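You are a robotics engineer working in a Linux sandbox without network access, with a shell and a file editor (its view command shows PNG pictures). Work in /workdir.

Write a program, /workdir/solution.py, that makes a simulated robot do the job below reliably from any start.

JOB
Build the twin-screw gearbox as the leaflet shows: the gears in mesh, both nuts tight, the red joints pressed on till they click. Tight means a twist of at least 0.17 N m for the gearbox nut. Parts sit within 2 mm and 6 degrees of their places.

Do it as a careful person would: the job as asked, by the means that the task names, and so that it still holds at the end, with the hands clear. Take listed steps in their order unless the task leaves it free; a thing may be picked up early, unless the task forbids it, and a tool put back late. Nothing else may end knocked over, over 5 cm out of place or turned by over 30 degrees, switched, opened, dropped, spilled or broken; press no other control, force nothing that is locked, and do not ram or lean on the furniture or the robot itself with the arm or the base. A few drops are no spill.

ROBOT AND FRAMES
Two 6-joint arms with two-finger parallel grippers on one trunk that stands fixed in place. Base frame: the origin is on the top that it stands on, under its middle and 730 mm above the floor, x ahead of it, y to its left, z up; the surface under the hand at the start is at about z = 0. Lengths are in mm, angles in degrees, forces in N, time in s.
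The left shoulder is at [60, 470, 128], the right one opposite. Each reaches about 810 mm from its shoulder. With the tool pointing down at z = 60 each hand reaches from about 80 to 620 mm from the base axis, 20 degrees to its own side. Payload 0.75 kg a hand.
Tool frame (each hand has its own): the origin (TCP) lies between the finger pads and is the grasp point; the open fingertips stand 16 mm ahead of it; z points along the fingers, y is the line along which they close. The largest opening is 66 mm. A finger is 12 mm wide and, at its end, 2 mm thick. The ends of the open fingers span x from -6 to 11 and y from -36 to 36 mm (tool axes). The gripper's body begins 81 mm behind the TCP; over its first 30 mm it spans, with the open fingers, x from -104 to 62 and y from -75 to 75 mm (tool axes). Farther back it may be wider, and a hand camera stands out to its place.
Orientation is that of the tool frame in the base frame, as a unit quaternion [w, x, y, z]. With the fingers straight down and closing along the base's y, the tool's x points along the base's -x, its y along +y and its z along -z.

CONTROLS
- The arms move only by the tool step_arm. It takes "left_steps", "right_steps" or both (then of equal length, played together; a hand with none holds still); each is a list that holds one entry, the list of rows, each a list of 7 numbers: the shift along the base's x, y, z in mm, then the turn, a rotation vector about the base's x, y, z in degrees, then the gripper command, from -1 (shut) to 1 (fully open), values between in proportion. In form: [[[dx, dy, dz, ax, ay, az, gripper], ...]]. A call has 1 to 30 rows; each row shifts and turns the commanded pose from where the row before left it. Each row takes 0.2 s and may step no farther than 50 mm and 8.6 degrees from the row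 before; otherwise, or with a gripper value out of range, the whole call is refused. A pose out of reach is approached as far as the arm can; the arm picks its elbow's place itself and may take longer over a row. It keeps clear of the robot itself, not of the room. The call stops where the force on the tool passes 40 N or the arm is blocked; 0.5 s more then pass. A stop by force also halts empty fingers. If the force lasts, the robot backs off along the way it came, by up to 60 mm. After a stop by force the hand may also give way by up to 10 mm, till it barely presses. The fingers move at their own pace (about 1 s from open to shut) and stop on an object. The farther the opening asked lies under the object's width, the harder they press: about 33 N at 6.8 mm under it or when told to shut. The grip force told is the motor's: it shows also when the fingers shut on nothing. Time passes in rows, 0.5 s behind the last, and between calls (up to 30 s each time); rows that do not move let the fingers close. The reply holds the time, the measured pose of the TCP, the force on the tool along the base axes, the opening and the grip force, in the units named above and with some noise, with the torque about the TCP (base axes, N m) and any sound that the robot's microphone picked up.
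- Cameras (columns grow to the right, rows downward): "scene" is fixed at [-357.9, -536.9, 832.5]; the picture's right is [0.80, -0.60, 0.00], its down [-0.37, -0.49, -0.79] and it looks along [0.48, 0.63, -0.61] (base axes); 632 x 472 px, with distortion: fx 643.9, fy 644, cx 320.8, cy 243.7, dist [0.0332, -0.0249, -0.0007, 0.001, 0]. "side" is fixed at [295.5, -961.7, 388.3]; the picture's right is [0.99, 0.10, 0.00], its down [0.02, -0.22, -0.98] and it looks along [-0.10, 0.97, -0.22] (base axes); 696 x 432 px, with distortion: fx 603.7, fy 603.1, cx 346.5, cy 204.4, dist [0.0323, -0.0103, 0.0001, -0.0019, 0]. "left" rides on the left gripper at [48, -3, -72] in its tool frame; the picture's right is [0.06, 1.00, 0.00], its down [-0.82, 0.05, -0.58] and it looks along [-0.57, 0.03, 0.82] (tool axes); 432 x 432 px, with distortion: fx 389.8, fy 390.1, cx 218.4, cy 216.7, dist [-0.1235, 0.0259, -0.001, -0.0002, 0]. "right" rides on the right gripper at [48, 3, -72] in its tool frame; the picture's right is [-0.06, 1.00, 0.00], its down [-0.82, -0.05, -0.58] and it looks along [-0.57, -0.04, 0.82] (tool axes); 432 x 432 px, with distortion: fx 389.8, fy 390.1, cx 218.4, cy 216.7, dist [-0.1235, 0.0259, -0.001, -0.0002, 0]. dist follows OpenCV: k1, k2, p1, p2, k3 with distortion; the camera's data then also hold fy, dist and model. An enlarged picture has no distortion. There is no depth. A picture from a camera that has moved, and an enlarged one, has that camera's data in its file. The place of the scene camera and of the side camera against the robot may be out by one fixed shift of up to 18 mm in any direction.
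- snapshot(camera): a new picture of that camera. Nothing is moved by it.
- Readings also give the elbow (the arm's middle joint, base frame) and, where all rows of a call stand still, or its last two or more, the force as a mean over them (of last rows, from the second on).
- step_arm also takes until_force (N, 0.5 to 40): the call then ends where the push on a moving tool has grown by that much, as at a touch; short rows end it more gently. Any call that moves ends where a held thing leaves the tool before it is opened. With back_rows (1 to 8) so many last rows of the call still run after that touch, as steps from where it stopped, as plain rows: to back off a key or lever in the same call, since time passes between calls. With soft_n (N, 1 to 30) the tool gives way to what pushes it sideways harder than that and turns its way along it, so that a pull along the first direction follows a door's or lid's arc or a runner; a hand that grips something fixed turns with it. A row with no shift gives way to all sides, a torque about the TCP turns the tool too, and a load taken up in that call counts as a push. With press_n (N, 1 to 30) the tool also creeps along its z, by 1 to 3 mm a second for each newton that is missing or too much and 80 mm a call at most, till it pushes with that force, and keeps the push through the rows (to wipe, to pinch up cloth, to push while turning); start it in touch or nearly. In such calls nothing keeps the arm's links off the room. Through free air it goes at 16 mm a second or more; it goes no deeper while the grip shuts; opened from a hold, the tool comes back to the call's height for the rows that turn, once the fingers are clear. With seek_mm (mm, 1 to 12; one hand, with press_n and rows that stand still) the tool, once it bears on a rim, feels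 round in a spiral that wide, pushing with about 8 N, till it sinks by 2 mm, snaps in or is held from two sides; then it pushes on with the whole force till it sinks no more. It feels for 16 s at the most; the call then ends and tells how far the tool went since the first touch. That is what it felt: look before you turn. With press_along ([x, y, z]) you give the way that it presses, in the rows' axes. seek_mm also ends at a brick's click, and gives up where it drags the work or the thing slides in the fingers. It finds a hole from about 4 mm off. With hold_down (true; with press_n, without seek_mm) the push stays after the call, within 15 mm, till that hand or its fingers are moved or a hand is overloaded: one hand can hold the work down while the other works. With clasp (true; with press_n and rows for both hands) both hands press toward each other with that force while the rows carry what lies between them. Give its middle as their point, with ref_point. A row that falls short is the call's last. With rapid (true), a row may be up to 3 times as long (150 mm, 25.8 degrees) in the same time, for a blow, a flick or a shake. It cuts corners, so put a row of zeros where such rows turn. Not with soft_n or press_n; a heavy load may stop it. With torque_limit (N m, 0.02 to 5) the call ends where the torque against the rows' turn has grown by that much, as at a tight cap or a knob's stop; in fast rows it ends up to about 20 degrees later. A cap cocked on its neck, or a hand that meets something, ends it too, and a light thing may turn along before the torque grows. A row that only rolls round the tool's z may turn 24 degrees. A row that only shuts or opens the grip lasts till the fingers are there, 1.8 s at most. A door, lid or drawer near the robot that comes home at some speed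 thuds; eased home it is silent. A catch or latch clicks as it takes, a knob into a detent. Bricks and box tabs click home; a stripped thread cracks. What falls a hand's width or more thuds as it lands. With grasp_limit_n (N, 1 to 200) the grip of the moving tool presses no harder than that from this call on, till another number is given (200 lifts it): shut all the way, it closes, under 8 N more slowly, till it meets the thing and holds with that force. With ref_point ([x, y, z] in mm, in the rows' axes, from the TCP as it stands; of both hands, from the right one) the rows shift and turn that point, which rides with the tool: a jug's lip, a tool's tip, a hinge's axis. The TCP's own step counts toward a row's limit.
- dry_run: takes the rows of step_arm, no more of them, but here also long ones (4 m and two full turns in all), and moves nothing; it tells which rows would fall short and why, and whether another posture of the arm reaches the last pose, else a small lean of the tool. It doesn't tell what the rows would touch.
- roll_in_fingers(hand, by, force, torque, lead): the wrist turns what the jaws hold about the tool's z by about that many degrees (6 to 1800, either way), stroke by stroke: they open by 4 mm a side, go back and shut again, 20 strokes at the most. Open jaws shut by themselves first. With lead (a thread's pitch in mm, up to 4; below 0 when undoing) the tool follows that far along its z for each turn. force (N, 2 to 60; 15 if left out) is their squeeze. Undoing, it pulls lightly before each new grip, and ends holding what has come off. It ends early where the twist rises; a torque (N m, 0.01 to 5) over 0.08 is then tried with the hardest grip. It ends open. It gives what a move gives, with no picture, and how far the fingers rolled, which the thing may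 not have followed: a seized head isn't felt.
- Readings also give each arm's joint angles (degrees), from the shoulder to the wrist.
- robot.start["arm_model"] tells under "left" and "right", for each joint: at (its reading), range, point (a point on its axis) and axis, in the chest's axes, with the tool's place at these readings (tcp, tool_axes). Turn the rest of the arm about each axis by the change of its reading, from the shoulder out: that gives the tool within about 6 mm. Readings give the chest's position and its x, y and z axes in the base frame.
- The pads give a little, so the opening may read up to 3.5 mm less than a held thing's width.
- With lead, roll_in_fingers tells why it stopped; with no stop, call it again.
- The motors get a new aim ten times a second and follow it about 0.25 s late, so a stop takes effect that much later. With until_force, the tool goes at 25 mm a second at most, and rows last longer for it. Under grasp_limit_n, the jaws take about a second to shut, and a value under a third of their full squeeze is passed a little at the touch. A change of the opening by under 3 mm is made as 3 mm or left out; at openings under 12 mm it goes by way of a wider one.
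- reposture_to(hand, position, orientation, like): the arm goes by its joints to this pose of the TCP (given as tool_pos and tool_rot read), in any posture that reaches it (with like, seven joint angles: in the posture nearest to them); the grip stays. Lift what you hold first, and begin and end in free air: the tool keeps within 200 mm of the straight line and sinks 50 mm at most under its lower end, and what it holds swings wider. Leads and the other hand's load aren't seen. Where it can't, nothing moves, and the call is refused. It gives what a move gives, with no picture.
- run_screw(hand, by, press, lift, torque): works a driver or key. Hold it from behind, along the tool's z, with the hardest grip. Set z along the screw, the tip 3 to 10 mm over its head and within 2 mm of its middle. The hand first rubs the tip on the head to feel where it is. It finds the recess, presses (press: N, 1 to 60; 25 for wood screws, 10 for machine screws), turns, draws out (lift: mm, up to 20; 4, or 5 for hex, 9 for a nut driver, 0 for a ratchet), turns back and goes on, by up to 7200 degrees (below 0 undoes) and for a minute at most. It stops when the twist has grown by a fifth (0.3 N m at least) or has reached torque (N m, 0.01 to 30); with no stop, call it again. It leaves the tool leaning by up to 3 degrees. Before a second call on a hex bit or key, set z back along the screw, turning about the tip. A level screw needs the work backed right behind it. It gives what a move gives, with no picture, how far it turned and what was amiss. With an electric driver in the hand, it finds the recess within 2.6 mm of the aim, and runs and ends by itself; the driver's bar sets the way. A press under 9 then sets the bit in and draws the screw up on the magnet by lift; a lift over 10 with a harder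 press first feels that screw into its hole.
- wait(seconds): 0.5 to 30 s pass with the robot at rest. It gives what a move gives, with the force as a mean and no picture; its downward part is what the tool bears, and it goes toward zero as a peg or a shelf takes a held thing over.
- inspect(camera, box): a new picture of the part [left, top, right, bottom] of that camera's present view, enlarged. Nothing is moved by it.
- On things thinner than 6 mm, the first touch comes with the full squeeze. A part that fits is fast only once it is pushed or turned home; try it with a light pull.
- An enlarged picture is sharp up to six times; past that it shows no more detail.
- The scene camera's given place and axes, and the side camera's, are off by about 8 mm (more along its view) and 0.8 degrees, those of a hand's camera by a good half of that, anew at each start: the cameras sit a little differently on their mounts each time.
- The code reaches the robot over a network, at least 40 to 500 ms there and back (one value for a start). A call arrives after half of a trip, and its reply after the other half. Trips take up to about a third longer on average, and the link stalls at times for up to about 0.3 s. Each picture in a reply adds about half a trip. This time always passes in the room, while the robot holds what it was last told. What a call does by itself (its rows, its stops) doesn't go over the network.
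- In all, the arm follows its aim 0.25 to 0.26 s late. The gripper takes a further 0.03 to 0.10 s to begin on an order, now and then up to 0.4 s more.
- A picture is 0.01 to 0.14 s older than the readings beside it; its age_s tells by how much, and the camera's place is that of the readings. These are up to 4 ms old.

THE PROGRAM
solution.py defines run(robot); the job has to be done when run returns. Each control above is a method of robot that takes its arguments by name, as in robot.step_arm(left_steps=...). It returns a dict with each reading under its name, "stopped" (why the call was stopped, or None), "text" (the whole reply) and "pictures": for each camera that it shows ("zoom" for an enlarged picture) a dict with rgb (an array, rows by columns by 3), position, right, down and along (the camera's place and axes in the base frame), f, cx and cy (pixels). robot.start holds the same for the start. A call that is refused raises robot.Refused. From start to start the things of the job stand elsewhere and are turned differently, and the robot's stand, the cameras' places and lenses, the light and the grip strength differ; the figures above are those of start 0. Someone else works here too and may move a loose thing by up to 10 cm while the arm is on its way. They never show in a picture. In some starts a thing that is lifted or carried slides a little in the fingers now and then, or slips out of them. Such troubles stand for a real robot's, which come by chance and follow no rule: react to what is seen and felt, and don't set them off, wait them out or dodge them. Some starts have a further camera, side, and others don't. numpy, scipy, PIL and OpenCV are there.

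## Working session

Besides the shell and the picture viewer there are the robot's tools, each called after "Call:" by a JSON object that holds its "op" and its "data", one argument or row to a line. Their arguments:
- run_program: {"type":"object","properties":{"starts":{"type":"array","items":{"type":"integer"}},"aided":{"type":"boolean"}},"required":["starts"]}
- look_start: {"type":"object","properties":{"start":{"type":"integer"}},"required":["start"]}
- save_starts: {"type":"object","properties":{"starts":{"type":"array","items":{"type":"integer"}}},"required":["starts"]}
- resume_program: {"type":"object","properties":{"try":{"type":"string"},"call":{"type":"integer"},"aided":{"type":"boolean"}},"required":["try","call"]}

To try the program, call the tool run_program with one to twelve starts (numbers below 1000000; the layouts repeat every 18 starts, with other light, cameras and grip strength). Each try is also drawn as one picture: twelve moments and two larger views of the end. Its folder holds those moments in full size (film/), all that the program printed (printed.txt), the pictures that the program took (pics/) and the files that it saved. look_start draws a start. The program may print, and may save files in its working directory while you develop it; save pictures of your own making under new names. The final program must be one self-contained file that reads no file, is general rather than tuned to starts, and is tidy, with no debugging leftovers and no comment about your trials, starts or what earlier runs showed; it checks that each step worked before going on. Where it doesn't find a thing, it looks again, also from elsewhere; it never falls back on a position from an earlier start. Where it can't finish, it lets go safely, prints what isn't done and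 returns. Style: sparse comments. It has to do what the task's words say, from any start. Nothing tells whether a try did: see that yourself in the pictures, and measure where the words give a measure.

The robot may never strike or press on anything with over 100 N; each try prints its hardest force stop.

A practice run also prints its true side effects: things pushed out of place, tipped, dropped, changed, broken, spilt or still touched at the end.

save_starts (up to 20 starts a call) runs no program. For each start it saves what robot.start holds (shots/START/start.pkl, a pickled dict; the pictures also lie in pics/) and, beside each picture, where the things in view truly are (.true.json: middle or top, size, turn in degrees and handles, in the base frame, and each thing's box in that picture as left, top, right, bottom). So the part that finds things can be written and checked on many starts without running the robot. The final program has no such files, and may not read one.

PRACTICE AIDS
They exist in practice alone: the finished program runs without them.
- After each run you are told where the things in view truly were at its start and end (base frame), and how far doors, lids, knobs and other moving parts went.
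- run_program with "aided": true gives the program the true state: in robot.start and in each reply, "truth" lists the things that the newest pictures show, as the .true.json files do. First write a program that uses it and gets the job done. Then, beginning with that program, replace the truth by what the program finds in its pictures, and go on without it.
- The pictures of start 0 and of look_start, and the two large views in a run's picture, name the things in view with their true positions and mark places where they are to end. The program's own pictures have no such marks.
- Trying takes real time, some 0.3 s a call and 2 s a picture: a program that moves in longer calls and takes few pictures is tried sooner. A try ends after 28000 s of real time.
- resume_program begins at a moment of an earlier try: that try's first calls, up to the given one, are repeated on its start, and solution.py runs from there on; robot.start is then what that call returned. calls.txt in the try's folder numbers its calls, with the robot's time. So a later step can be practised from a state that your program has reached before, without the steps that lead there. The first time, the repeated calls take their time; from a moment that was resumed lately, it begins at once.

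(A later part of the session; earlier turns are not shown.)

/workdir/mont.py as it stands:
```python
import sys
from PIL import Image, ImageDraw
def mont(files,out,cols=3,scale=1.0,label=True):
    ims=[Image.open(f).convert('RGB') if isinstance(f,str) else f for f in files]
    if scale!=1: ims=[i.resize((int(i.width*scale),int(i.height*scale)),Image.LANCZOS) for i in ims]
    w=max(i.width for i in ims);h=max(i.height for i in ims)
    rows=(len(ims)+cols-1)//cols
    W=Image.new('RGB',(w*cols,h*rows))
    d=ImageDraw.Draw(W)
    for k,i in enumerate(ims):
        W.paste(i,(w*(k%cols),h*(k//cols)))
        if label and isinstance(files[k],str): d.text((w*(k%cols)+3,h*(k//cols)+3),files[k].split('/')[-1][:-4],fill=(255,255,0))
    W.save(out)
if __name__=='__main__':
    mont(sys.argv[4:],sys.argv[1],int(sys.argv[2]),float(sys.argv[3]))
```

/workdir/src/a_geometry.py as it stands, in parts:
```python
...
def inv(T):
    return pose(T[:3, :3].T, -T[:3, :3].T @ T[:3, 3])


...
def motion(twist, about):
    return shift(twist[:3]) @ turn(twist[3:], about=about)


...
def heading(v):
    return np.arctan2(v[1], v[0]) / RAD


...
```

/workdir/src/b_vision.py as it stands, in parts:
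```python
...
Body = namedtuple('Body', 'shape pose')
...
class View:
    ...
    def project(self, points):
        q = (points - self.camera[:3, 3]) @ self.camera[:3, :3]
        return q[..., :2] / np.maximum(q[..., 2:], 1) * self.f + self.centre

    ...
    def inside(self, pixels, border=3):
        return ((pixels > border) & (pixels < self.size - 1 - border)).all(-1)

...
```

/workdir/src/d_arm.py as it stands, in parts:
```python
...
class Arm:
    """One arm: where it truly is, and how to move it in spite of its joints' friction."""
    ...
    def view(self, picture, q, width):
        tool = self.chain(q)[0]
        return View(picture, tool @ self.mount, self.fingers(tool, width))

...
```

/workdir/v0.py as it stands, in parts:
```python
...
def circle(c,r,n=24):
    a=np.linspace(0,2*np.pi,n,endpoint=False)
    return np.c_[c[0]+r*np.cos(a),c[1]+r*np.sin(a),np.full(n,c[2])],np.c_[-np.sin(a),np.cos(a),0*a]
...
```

```bash
cd /workdir && cat src/e_table.py src/f_plan.py exp1.py dev.py
```

```text
# ---------------------------------------------------------------- the table and what lies on it

def colours(rgb):
    """Each pixel's redness, blueness and brightness against the green table's, as logarithms."""
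    r, g, b = np.log(cv2.GaussianBlur(rgb.astype(np.float32), (0, 0), 0.8) + 8).transpose(2, 0, 1)
    features = np.dstack([r - g, b - g, g])
    green = (2 * g - r - b > 0.14) & (g > np.log(45))
    if green.mean() < 0.03:
        return None
    return features - np.median(features[green], axis=0)


def table_mask(tint):
    return (np.hypot(tint[..., 0], tint[..., 1]) < 0.11) & (abs(tint[..., 2] + 0.1) < 0.6)


def finger_mask(view):
    mask = np.zeros(view.size[::-1], np.uint8)
    for side, (_, T) in zip(FINGERS, view.fingers):
        corners = view.project(apply(T, finger_section(side, 0) + finger_section(side, 55)))
        cv2.fillConvexPoly(mask, cv2.convexHull(corners.clip(-5000, 5000).astype(np.int32)), 1)
    return cv2.dilate(mask, np.ones((7, 7))) > 0


CELL = 5.0
GRID = np.stack(np.meshgrid(np.arange(-250, 850, CELL), np.arange(-650, 950, CELL), indexing='ij'), -1)


def from_above(view, image, height=0):
    """The image's values at the grid's cells; nan where it does not show them."""
    points = np.dstack([GRID, np.full(GRID.shape[:2], height)])
    pixels = view.project(points).astype(np.float32)
    image = np.where(finger_mask(view), np.nan, image).astype(np.float32)
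    out = cv2.remap(image, pixels, None, cv2.INTER_NEAREST, borderValue=np.nan)
    return np.where(np.linalg.norm(points - view.camera[:3, 3], axis=2) < 800, out, np.nan)


def distance_inside(mask):
    return cv2.distanceTransform(mask.astype(np.uint8), cv2.DIST_L2, 5) * CELL


def find_base(view):
    """The fit of the gearbox's base in a picture of the table, and the pose it was fitted from; or None."""
    tint = colours(view.rgb)
    if tint is None:
        return None
    covered = from_above(view, table_mask(tint), 45) == 0
    depth = cv2.GaussianBlur(distance_inside(covered), (0, 0), 2)
    found = []
    for i, j in zip(*np.nonzero((depth >= cv2.dilate(depth, np.ones((9, 9)))) & (depth > 20) & (depth < 85))):
        near = GRID[(depth > 0.6 * depth[i, j]) & (np.linalg.norm(GRID - GRID[i, j], axis=2) < 110)]
        along = np.linalg.eigh(np.cov(near.T))[1][:, 1]
        guess = shift(*near.mean(0), 0) @ turn(Z, wrap(heading(along) - 90, 180))
        seen = fit([view], [Body(BASE, guess)], spread((22, 22, 18), (3, 3, 7)), about=apply(guess, (0, 0, 45)), tries=24)
        if seen.count > 90:
            found.append((seen, guess))
    best = max(found, key=lambda f: f[0].score, default=None)
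    return best if best and best[0].score > 0.5 else None


# ---------------------------------------------------------------- choosing poses and ways

def tool_turn(yaw, tilt=0):
    """Fingers down; a tilt above 0 points them toward the camera's side."""
    return turn(Z, yaw) @ DOWN @ turn(Y, tilt)


HAND = np.array([(54, 0, -80, 15), (0, -55, -100, 24), (0, 0, -100, 28), (0, 55, -100, 24), (-84, 0, -128, 27),
                 (-45, 0, -138, 18), (0, 0, -145, 38), (0, 0, -200, 42)], float)
FINGER_POINTS = np.array([[[*np.add(a, b) / 2, 0.12 * back] for back in (0, 4, 9, 16, 25, 37, 52, 70)
                           for a, b in itertools.combinations_with_replacement(finger_section(side, back), 2)]
                          for side in (-1, 1)])
FINGER_POINTS[..., 3] *= 0.3


class Planner:
    """Knows what stands on the table, and keeps the hands clear of it."""

    def __init__(self, arms):
        self.arms, self.base, self.mounted, self.parts = arms, None, [], []
        self.bare = np.zeros(GRID.shape[:2], bool)
        self.low_gap = self.tall_gap = None
        self.walls = np.array([[-190, -600], [600, 555.0]])    # corners of the space known to be free of walls

    def assembly(self):
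        return [] if self.base is None else [Body(BASE, self.base)] + [Body(s, self.base @ T) for s, T in self.mounted]

    def bodies(self, spare=None):
        return self.assembly() + [part.body for part in self.parts if part is not spare]

    def spheres(self, arm, q, width):
        T, _, joints = arm.chain(q)
        local = [HAND] + [points + (0, side * width / 2, 0, 0) for side, points in zip((-1, 1), FINGER_POINTS)]
        local = np.vstack(local)
        forearm = np.linspace(joints[2], joints[4], 5)
        return np.r_[np.c_[apply(T, local[:, :3]), local[:, 3]], np.c_[forearm, np.full(5, 38)]], T

    def room(self, arm, postures, width=None, spare=None, loaded=True):
        """The least gap between the arm and anything else at each of the postures, up to 60 mm."""
        balls, gaps = [], []
        for q in postures:
            spheres, T = self.spheres(arm, q, arm.width if width is None else width)
            gaps.append((spheres[:, 2] - spheres[:, 3] + 30 * (spheres[:, 3] < 5)).min())
            if arm.load and loaded:
                load = arm.load.kind.balls
                spheres = np.r_[spheres, np.c_[apply(T @ arm.load.hold, load[:, :3]), load[:, 3]]]
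            balls.append(spheres)
        count, balls = len(postures), np.vstack(balls)
        points = balls[:, :3]
        gap = np.minimum(points[:, :2] - self.walls[0], self.walls[1] - points[:, :2]).min(1)
        for shape, T in self.bodies(spare):
            near = np.linalg.norm(points - T[:3, 3], axis=1) < 230
            if near.any():
                gap[near] = np.minimum(gap[near], shape.distance(apply(inv(T), points[near])))
        if self.tall_gap is not None:
            cell = tuple(np.rint((points[:, :2] - GRID[0, 0]) / CELL).clip(0, np.array(GRID.shape[:2]) - 1).astype(int).T)
            gap = np.minimum(gap, np.maximum(self.low_gap[cell], points[:, 2] - 23))
            gap = np.minimum(gap, np.maximum(self.tall_gap[cell] + 0.3 * points[:, 2], points[:, 2] - 270))
        return np.minimum((gap - balls[:, 3]).reshape(count, -1).min(1), gaps).clip(None, 60)

    def best_posture(self, arm, choices, wanted, **options):
        """Of (cost, tool pose, tag) choices the cheapest that is in reach and has room: (cost, q, tag), or None."""
        best = None
        for cost, T, tag in sorted(choices, key=lambda choice: choice[0]):
            if best and cost >= best[0]:
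                break
            q = arm.joints_for(T)
            if q is None:
                continue
            gap = self.room(arm, [q], **options)[0]
            cost += max(0, wanted - gap) / wanted * 10 + max(0, -gap) * 4 + max(0, abs(q[5]) - 110) / 20 + max(0, 24 - q[2]) / 3
            if not best or cost < best[0]:
                best = cost, q, tag
        return best

    def raised(self, arm, q, height):
        """A posture like q with the tool at least at that height, drawn in as far as that needs."""
        T = arm.chain(q)[0]
        inward = unit((arm.shoulder - T[:3, 3]) * (1, 1, 0))
        for back in (0, 20, 40, 70, 100, 140, 180, -40, -80, -130):
            higher = arm.joints_for(shift(Z * max(0, height - T[2, 3]) + inward * back) @ T, q)
            if higher is not None and higher[2] > 25 and higher[1] > -15:
                return higher
        return q

    def travel(self, arm, goal):
        """Goes to a posture by the lowest way that has room."""
        ends = self.room(arm, [arm.q, goal]).clip(None, 22) - 2
        best = None
        for height in (0, 110, 150, 190, 230, 270, 320):
            way = [arm.q, self.raised(arm, arm.q, height), self.raised(arm, goal, height), goal] if height else [arm.q, goal]
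            steps = np.vstack([np.linspace(a, b, int((abs(b - a) / (2.5, 2.5, 3, 6, 6, 10)).max()) + 2) for a, b in zip(way, way[1:])])
            places = np.array([arm.linkage.chain(q)[0][:3, 3] for q in steps])
            away = np.linalg.norm(places[:, None] - places[[0, -1]], axis=2)
            spare = (self.room(arm, steps) - np.minimum((ends + 0.1 * away).min(1), 20)).min()
            if not best or spare > best[0]:
                best = spare, way
            if spare >= 0:
                break
        arm.follow(best[1][1:])

    def aimed(self, arm, target, distance, T):
        """The tool's pose, turned like T, from which its camera has the target well in view."""
        camera = T @ arm.mount
        return shift(target - apply(camera, distance * unit((0, -0.14, 1)))) @ T

    def viewpoint(self, arm, target, distance, avoid=None):
        """A posture for a steep look at the target; `avoid` is a place from which it has been looked at."""
        choices = []
        for yaw, tilt, share in itertools.product(range(0, 360, 30), (30, 15, 0, -15), (1, 0.8)):
            T = self.aimed(arm, target, distance * share, tool_turn(yaw, tilt))
            cost = (30 - tilt) / 5 + 15 * (1 - share) + angle_between(T[:3, 0], arm.tool[:3, 0]) / 45
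            if avoid is not None:
                cost += max(0, 1 - norm(apply(T, arm.mount[:3, 3]) - avoid) / (0.6 * distance)) * 12
            choices.append((cost, T, None))
        return self.best_posture(arm, choices, 40)

    def park(self, arm):
        swing = 15 * np.sign(arm.shoulder[1]) * (arm.name == 'left')
        self.travel(arm, arm.joints_for(turn(Z, -swing, arm.shoulder) @ shift(*arm.shoulder[:2] + (250, 0), 320) @ DOWN))


import pickle,time
def run(robot):
    np.set_printoptions(suppress=True,linewidth=200)
    left,right=arms=[Arm(robot,n) for n in('left','right')];P=Planner(arms);shots=[]
    P.park(right)
    def shot(arm,tag):
        p=arm.picture();shots.append(dict(arm=arm.name,tag=tag,pic=p,q=arm.q,width=arm.width));return arm.view(p,arm.q,arm.width)
    def sight(arm,v):
        c=apply(P.base,(0,0,PLATE));f=fit([v],[Body(BASE,P.base)],arm.doubt(c),about=c,tries=24)
        print(' sight %.2f'%f.score,f.count,difference(f.motion@shift(c),shift(c)).round(2))
        if f.score>.5 and f.count>80: arm.learn(f,c)
    b=P.viewpoint(left,np.array([290,130,0]),430);P.travel(left,b[1]);print('mount',left.find_mount(),difference(left.mount,left.given_mount).round(2))
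    v=shot(left,'survey');r=find_base(v)
    if r:
        f,g=r;T=f.motion@g;P.base=shift(*T[:2,3],0)@turn(Z,heading(T[:3,0]));print('base',f.score,P.base[:3,3],heading(T[:3,0]))
        left.learn(f._replace(motion=T@inv(P.base)),apply(T,(0,0,45)))
        for arm in arms:
            c=apply(P.base,(0,0,PLATE));radial=heading(c-arm.shoulder)
            if arm is right:
                P.park(left);b=P.viewpoint(arm,c-(0,100,74),430);P.travel(arm,b[1]);print('mount',arm.find_mount(),difference(arm.mount,arm.given_mount).round(2));sight(arm,shot(arm,'survey'))
            for yaw,tilt,d in ((0,0,260),(-50,10,220),(-110,-5,210),(-20,-20,230),(30,15,210),(70,-10,230),(120,5,220)):
                for more in (0,-15,-30):
                    b=P.best_posture(arm,[(0,P.aimed(arm,c,d,tool_turn(radial+yaw,tilt+more)),0)],30)
                    if b and b[0]<8:
                        P.travel(arm,b[1]);print(arm.name,yaw,tilt+more,difference(arm.tool,arm.chain(b[1])[0]).round(1),end='');sight(arm,shot(arm,'cal'));break
            for x,y in ((80,130),(60,330),(260,330),(460,420),(230,560),(470,160),(290,60)) if arm is left else ((440,-100),(170,-100),(300,-280)):
                b=P.viewpoint(arm,np.array([x,y,0]),400)
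                if b: print(arm.name,x,y,round(b[0],1),b[1].round(1),end='');P.travel(arm,b[1]);sight(arm,shot(arm,'survey'))
            print(arm.errors.reshape(4,6).round(2))
    pickle.dump(dict(shots=shots,base=P.base,arms={a.name:(a.errors,a.mount,a.covariance) for a in arms}),open('log.pkl','wb'));print('clock',robot.wait(seconds=.5)['clock'],' '*1500)
import glob,pickle,os,sys,json,__main__
for _f in sorted(glob.glob('/workdir/src/*.py')): exec(compile(open(_f).read(),_f,'exec'))
from PIL import Image
from mont import mont
np.set_printoptions(precision=2,suppress=True,linewidth=200)
def cam_pose(p):
    l,_,r=np.linalg.svd(np.c_[p['right'],p['down'],p['along']]);return pose(l@r,p['position'])
def tool_pose(r,h):
    w,x,y,z=r[h+'_tool_rot'];return pose(Rotation.from_quat([x,y,z,w]).as_matrix(),r[h+'_tool_pos'])
def undist(p,k=.92):
    if 'dist' not in p: return p
    K=np.array([[p['f'],0,p['cx']],[0,p['fy'],p['cy']],[0,0,1]]);N=np.array([[p['f']*k,0,p['cx']],[0,p['f']*k,p['cy']],[0,0,1]])
    m=cv2.initUndistortRectifyMap(K,p['dist'],None,N,p['rgb'].shape[1::-1],cv2.CV_32FC1)
    q={a:b for a,b in p.items() if a!='dist'};q['f']=p['f']*k;q['rgb']=cv2.remap(p['rgb'],*m,cv2.INTER_CUBIC,borderMode=cv2.BORDER_REPLICATE);return q
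def overlay(v,bodies,others=(),s=1,text='',col=(255,0,255),im=None):
    im=cv2.resize(v.rgb,None,fx=s,fy=s,interpolation=cv2.INTER_CUBIC) if im is None else np.array(im)
    if bodies:
        P,_=v.outline(bodies,others)
        for u in ((v.project(P)+.5)*s-.5).round().astype(int): im[u[1],u[0]]=col
    if text: cv2.putText(im,text,(3,12),cv2.FONT_HERSHEY_SIMPLEX,.4,(255,255,0),1)
    return Image.fromarray(im)
def refine(make,p0,sd,cases,iters=6,sig=(3,2,1.4,1,1,.7)):
    Shape.frozen={}
    """cases: dicts views, T, modes, arg, others. make(p,arg)->list of Body in frame T. Joint LS of shape params and poses."""
    keys=list(sd);p=dict(p0);k=len(keys)
    for c in cases: c.setdefault('a',np.zeros(c['modes'].shape[1]))
    for s in sig:
        A=np.diag([1/sd[q]**2 for q in keys]);b=np.array([(p0[q]-p[q])/sd[q]**2 for q in keys]);keep=[];sc=[]
        for c in cases:
            T=moved(c['T'],c['modes']@c['a']);m=c['modes'].shape[1];H=np.zeros((k+m,k+m));g=np.zeros(k+m)
            B=lambda p:[Body(sh,T@t) for sh,t in make(p,c.get('arg'))]
            for v in c['views']:
                P,Tn=v.outline(B(p),c.get('others',()))
                if len(P)<5: continue
                u,n,rate=v.linearise(P,Tn,T[:3,3]);off,w=v.match(u,n,s);sc.append(w.mean())
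                cols=[]
                for q in keys:
                    e=sd[q]*.01;al=np.vstack([np.c_[apply(t,x[0]),x[1]@t[:3,:3].T] for sh,t in B({**p,q:p[q]+e}) for x in [sh.edges(apply(inv(t),v.camera[:3,3]),v.f/4)]])
                    d,i=cKDTree(np.c_[al[:,:3],al[:,3:]*3]).query(np.c_[P,Tn*3]);x=((v.project(al[i,:3])-u)*n).sum(1);cols.append(x/e*(abs(x)<1.5))
                J=np.c_[np.array(cols).T,np.einsum('ni,nij->nj',n,rate)@c['modes']]
                H+=(J.T*w)@J/(4*s*s);g+=(J.T*w)@off/(4*s*s)
            Hm=np.linalg.inv(H[k:,k:]+np.eye(m));gm=g[k:]-c['a']
            A+=H[:k,:k]-H[:k,k:]@Hm@H[k:,:k];b+=g[:k]-H[:k,k:]@Hm@gm;keep.append((Hm,gm,H[k:,:k]))
        d=np.linalg.solve(A,b)
        for q,x in zip(keys,d): p[q]+=x
        for c,(Hm,gm,C) in zip(cases,keep): c['a']=c['a']+Hm@(gm-C@d)
    for c in cases: c['fit']=moved(c['T'],c['modes']@c['a'])
    print({q:'%.3f+-%.3f'%(p[q],e) for q,e in zip(keys,np.sqrt(np.diag(np.linalg.inv(A))))},'score %.2f'%np.mean(sc))
    return p
for _n in ("View","Body","Shape"): globals()[_n].__module__="dev"
```

View /workdir/start0/pics/000_scene.png

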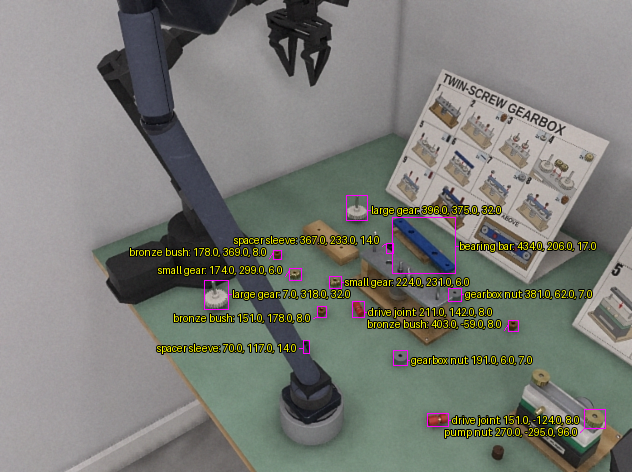

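```bash
cd /workdir && ls runs runs/009_start10 runs/009_start10/film runs/003_start0/pics shots/0 shots/0/pics && cat runs/009_start10/printed.txt | tail -30 && python3 -c "
import json;d=json.load(open('shots/0/pics/000_scene.true.json'));print(json.dumps(d)[:5000])"
```

```text
runs:
002_start0
003_start0
004_start0
005_start0
006_start0
007_start0
007_start1
007_start7
007_start9
008_start0
008_start1
008_start16
008_start8
009_start1
009_start10
009_start12
009_start16
009_start6

runs/003_start0/pics:
000_left.json
000_left.png
000_right.json
000_right.png
000_scene.json
000_scene.png
000_side.json
000_side.png
006_left.json
006_left.png
058_left.json
058_left.png
059_zoom.json
059_zoom.png
062_left.json
062_left.png
065_zoom.json
065_zoom.png
067_left.json
067_left.png
068_zoom.json
068_zoom.png
071_zoom.json
071_zoom.png
073_zoom.json
073_zoom.png
076_zoom.json
076_zoom.png
081_zoom.json
081_zoom.png
083_left.json
083_left.png

runs/009_start10:
calls.txt
film
film.png
pics
printed.txt
solution.py

runs/009_start10/film:
00_0s.png
01_7s.png
02_7s.png
03_12s.png
04_18s.png
05_18s.png
06_24s.png
07_24s.png
08_30s.png
09_36s.png
10_36s.png
11_36s.png

shots/0:
pics
start.pkl

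shots/0/pics:
000_left.json
000_left.png
000_left.true.json
000_right.json
000_right.png
000_right.true.json
000_scene.json
000_scene.png
000_scene.true.json
000_side.json
000_side.png
000_side.true.json
mount True [ 5.53  0.01 -2.89  0.06 -0.25 -0.15]
base 0.7882766534374144 [344.32138839  69.24486685   0.        ] 3.489203727631924
left 0 0 [-3.  -0.7  1.7  0.8  1.9 -0.5] sight 0.75 358 [ 1.58 -1.88  3.02 -0.58 -1.51 -0.52]
left -50 10 [ 0.1  0.9 -2.8 -0.1  1.  -0.5] sight 0.75 349 [ 0.46 -1.43 -0.13 -0.08 -0.52  0.06]
left -110 -5 [ 0.4  0.2 -1.  -0.2  1.3  0.5] sight 0.79 365 [-0.16 -0.92 -1.21  0.42 -0.13 -0.04]
left -20 -20 [-0.8 -0.1  3.   1.8 -0.1  0. ] sight 0.71 351 [ 0.28 -0.68  0.26 -0.18  0.22 -0.23]
left 30 15 [-0.3 -0.1 -1.8  1.1 -0.5 -0.5] sight 0.78 350 [-0.55 -0.45  0.61  0.15 -0.12  0.06]
left 70 -10 [-0.2 -0.9 -2.8  0.9 -0.4 -0.3] sight 0.73 339 [-0.17 -0.51  0.11 -0.17 -0.16  0.1 ]
left 120 5 [ 1.5  2.8  1.2  1.5 -0.6  0.7] sight 0.77 338 [-0.14 -0.07  0.13 -0.04  0.03 -0.02]
left 80 130 1.0 [65.2 -7.6 88.5 28.6 96.5 99. ] sight 0.83 95 [-0.28 -0.1  -0.34 -0.03 -0.02  0.  ]
left 60 330 10.4 [ 20.8 -48.6 117.3  30.9 114.4  93.5]Traceback (most recent call last):
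  File "<frozen runpy>", line 203, in _run_module_as_main
  File "<frozen runpy>", line 88, in _run_code
  File "solution.py", line 834, in run
    if b: print(arm.name,x,y,round(b[0],1),b[1].round(1),end='');P.travel(arm,b[1]);sight(arm,shot(arm,'survey'))
                                                                 ~~~~~~~~^^^^^^^^^^
  File "solution.py", line 784, in travel
    arm.follow(best[1][1:])
    ~~~~~~~~~~^^^^^^^^^^^^^
  File "solution.py", line 593, in follow
    raise Failed(f'the {self.name} arm was stopped: {stopped}')
<run_path>.Failed: the left arm was stopped: stopped in row 9 (left hand): the arm was blocked; the commanded pose is now the measured one
{"time_s": 0.0, "things": [{"name": "bronze bush", "centre": [151.0, 178.0, 8.0], "size": [17.0, 17.0, 15.0], "yaw": -98.0, "tilt": 0, "foot_top_z": [0.0, 15.0], "box": [317, 306, 326, 317]}, {"name": "bronze bush", "centre": [178.0, 369.0, 8.0], "size": [17.0, 17.0, 15.0], "yaw": -99.0, "tilt": 0, "foot_top_z": [0.0, 15.0], "box": [273, 250, 281, 259]}, {"name": "bronze bush", "centre": [403.0, -59.0, 8.0], "size": [17.0, 17.0, 15.0], "yaw": 109.0, "tilt": 0, "foot_top_z": [0.0, 15.0], "box": [508, 320, 518, 331]}, {"name": "bronze bush", "centre": [341.0, 140.0, 8.0], "size": [17.0, 17.0, 15.0], "yaw": 62.0, "tilt": 0, "foot_top_z": [0.0, 15.0]}, {"name": "large gear", "centre": [7.0, 318.0, 32.0], "size": [45.0, 45.0, 64.0], "yaw": 69.0, "tilt": 0, "foot_top_z": [0.0, 64.0], "box": [204, 280, 228, 309]}, {"name": "small gear", "centre": [224.0, 231.0, 6.0], "size": [24.0, 23.0, 11.0], "yaw": 165.0, "tilt": 0, "foot_top_z": [0.0, 11.0], "box": [329, 276, 341, 288]}, {"name": "spacer sleeve", "centre": [70.0, 117.0, 14.0], "size": [15.0, 15.0, 28.0], "yaw": -158.0, "tilt": 0, "foot_top_z": [0.0, 28.0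], "box": [303, 340, 309, 353]}, {"name": "large gear", "centre": [396.0, 375.0, 32.0], "size": [45.0, 45.0, 64.0], "yaw": -164.0, "tilt": 0, "foot_top_z": [0.0, 64.0], "box": [346, 195, 367, 220]}, {"name": "small gear", "centre": [174.0, 299.0, 6.0], "size": [24.0, 23.0, 11.0], "yaw": -115.0, "tilt": 0, "foot_top_z": [0.0, 11.0], "box": [289, 268, 301, 280]}, {"name": "spacer sleeve", "centre": [367.0, 233.0, 14.0], "size": [15.0, 15.0, 28.0], "yaw": -91.0, "tilt": 0, "foot_top_z": [0.0, 28.0], "box": [386, 243, 393, 253]}, {"name": "bearing bar", "centre": [434.0, 206.0, 17.0], "size": [194.0, 26.0, 8.0], "yaw": -99.0, "tilt": 0, "foot_top_z": [13.0, 21.0], "box": [392, 217, 455, 273]}, {"name": "gearbox nut", "centre": [191.0, 6.0, 7.0], "size": [25.0, 25.0, 13.0], "yaw": -36.0, "tilt": 0, "foot_top_z": [0.0, 13.0], "box": [393, 350, 407, 365]}, {"name": "drive joint", "centre": [211.0, 142.0, 8.0], "size": [15.0, 15.0, 30.0], "yaw": -110.0, "tilt": 90, "foot_top_z": [0.0, 15.0], "box": [352, 301, 364, 317]}, {"name": "gearbox nut", "centre": [381.0, 62.0, 7.0], "size": [25.0, 25.0, 13.0], "yaw": -121.0, "tilt": 0, "foot_top_z": [0.0, 13.0], "box": [448, 288, 461, 301]}, {"name": "drive joint", "centre": [151.0, -124.0, 8.0], "size": [15.0, 15.0, 30.0], "yaw": -24.0, "tilt": 90, "foot_top_z": [0.0, 15.0], "box": [427, 413, 448, 426]}, {"name": "pump nut", "centre": [270.0, -295.0, 96.0], "size": [25.0, 25.0, 13.0], "yaw": -90.0, "tilt": 0, "foot_top_z": [90.0, 103.0], "box": [584, 409, 605, 428]}]}
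```

View /workdir/runs/009_start10/film.png

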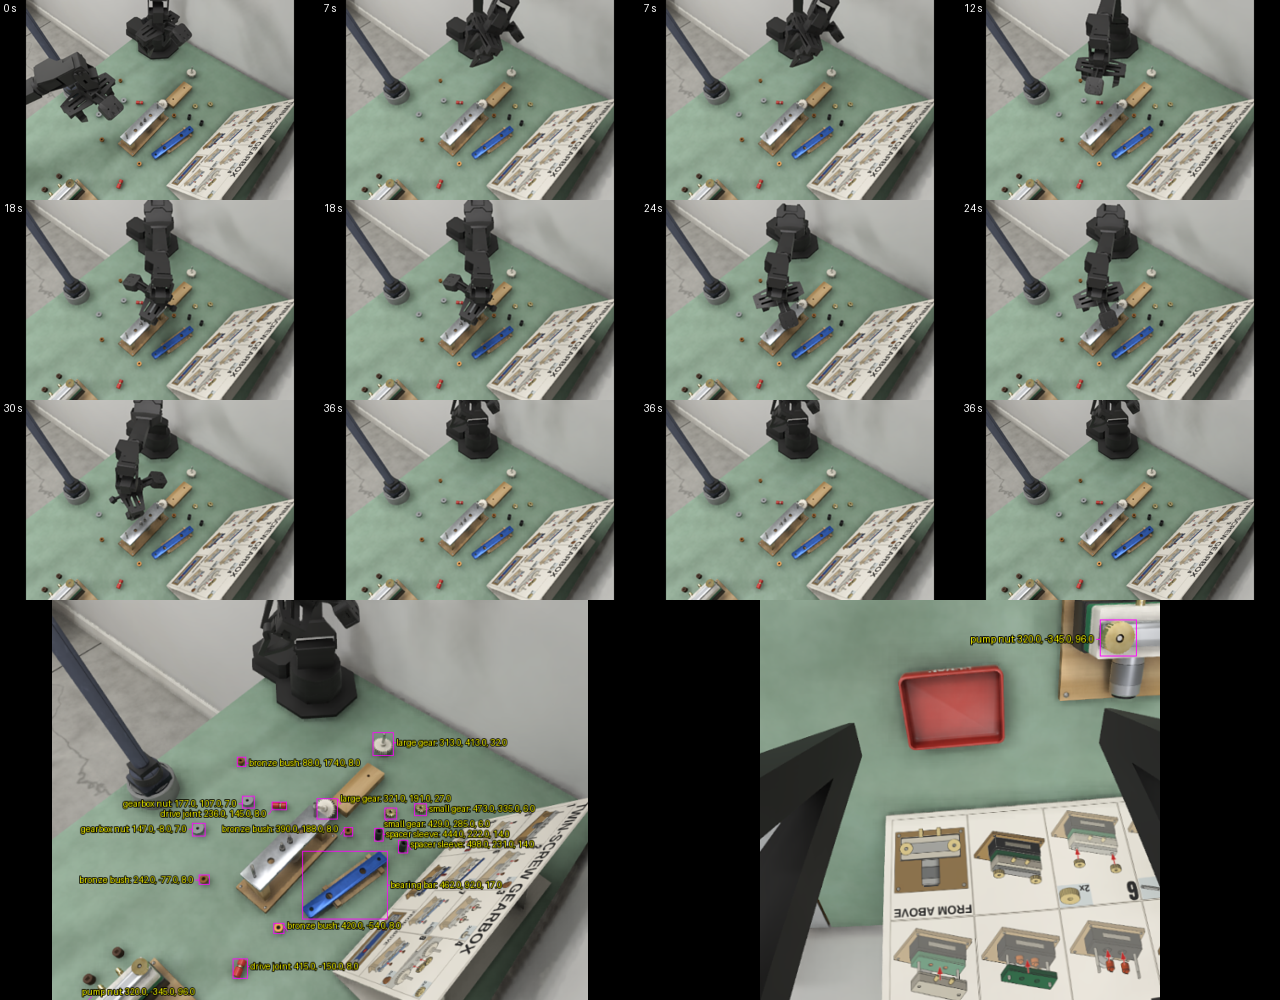

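```bash
cd /workdir && python3 mont.py /tmp/m.png 4 0.9 runs/003_start0/pics/0{59,65,68,71,73,76,81}_zoom.png runs/003_start0/pics/083_left.png; python3 -c "
import pickle;d=pickle.load(open('shots/0/start.pkl','rb'));print(d['arm_model']['left'])"
```

```text
{'at': [10.37, -17.22, 0.0, 83.05, 0.07, 114.88, 10.34], 'range': [[-175.0, 175.0], [-104.0, 70.0], [0.0, 0.0], [2.0, 178.0], [-175.0, 175.0], [-105.0, 126.0], [-175.0, 175.0]], 'point': [[60.0, 470.0, -48.0], [60.0, 470.0, 0.0], [60.0, 470.0, 0.0], [28.6, 475.7, 304.2], [208.1, 442.9, 386.1], [297.8, 426.5, 427.0], [296.5, 426.6, 322.3]], 'axis': [[0.0, 0.0, -1.0], [0.1799, 0.9837, 0.0], [0.0, 0.0, 0.0], [0.1799, 0.9837, 0.0], [-0.8975, 0.1641, -0.4094], [0.1804, 0.9836, -0.0011], [0.0124, -0.0012, 0.9999]], 'slides': [False, False, False, False, False, False, False], 'tcp': [295.4, 426.7, 227.3], 'tool_axes': [[-0.9999, 0.0001, 0.0117], [0.0001, 1.0, 0.0012], [-0.0117, 0.0012, -0.9999]]}
```

View /tmp/m.png

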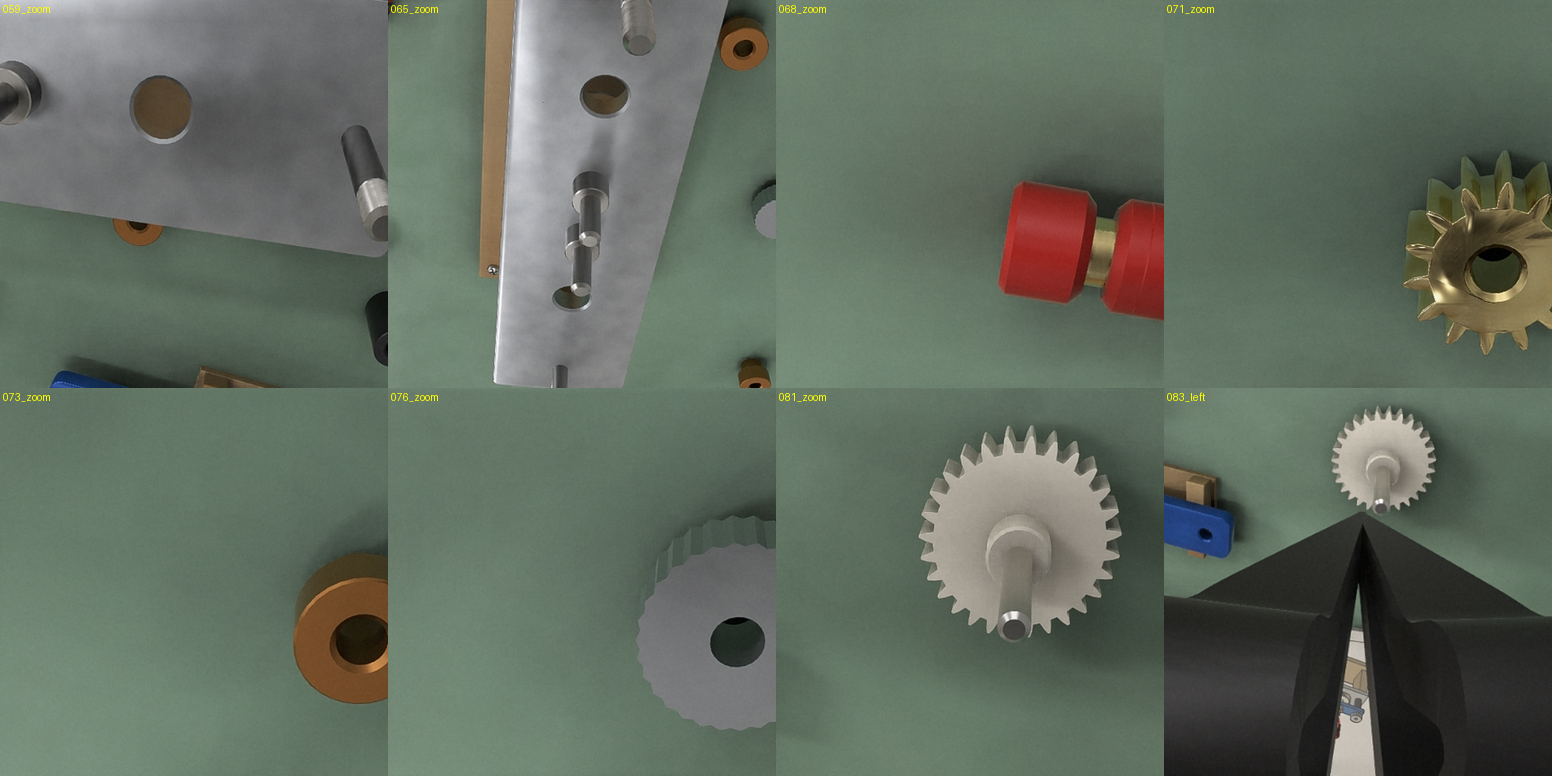

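```bash
cd /workdir && cat > survey_data.py <<'E'
from dev import *
class R: pass
def load(run):
    s=int(run.split('start')[1]);r=R();r.start=pickle.load(open(f'shots/{s%18}/start.pkl','rb'))
    L=pickle.load(open(f'runs/{run}/log.pkl','rb'));arms={}
    for n,(e,m,c) in L['arms'].items():
        a=arms[n]=Arm(r,n);a.errors,a.mount,a.covariance=e,m,c
    e=arms['left'].errors;G=inv(motion(e[:6]*[1,1,0,0,0,1],arms['left'].linkage.points[0]))
    views=[]
    for x in L['shots']:
        v=arms[x['arm']].view(x['pic'],x['q'],x['width']);v.camera=G@v.camera;v.fingers=[Body(s_,G@T) for s_,T in v.fingers];v.tag=x['tag'];v.arm=x['arm'];views.append(v)
    truth=json.load(open(f'shots/{s%18}/pics/000_scene.true.json'))['things']
    return views,G@L['base'],truth
RUNS=['008_start0','008_start8','009_start1','009_start6','009_start12','009_start16']
E
python3 -c "
from survey_data import *
ims=[]
for run in RUNS[2:4]:
    views,base,truth=load(run);print(base[:3,3],heading(base[:3,0]))
    for v in views:
        if v.tag!='survey':continue
        im=v.rgb.copy()
        for t in truth:
            u=v.project(np.array(t['centre']))
            if v.inside(u):cv2.circle(im,tuple(u.astype(int)),1,(255,0,255),-1)
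        ims.append(im)
while len(ims)%6: ims.append(ims[0]*0)
M=np.vstack([np.hstack(ims[i:i+6]) for i in range(0,len(ims),6)]);Image.fromarray(M).resize((M.shape[1]*3//4,M.shape[0]*3//4),Image.LANCZOS).save('/tmp/m.png')
"
```

```text
[287.67 105.52   0.  ] -0.8193331695378832
[339.09  56.56   0.  ] -0.5401566418921729
```

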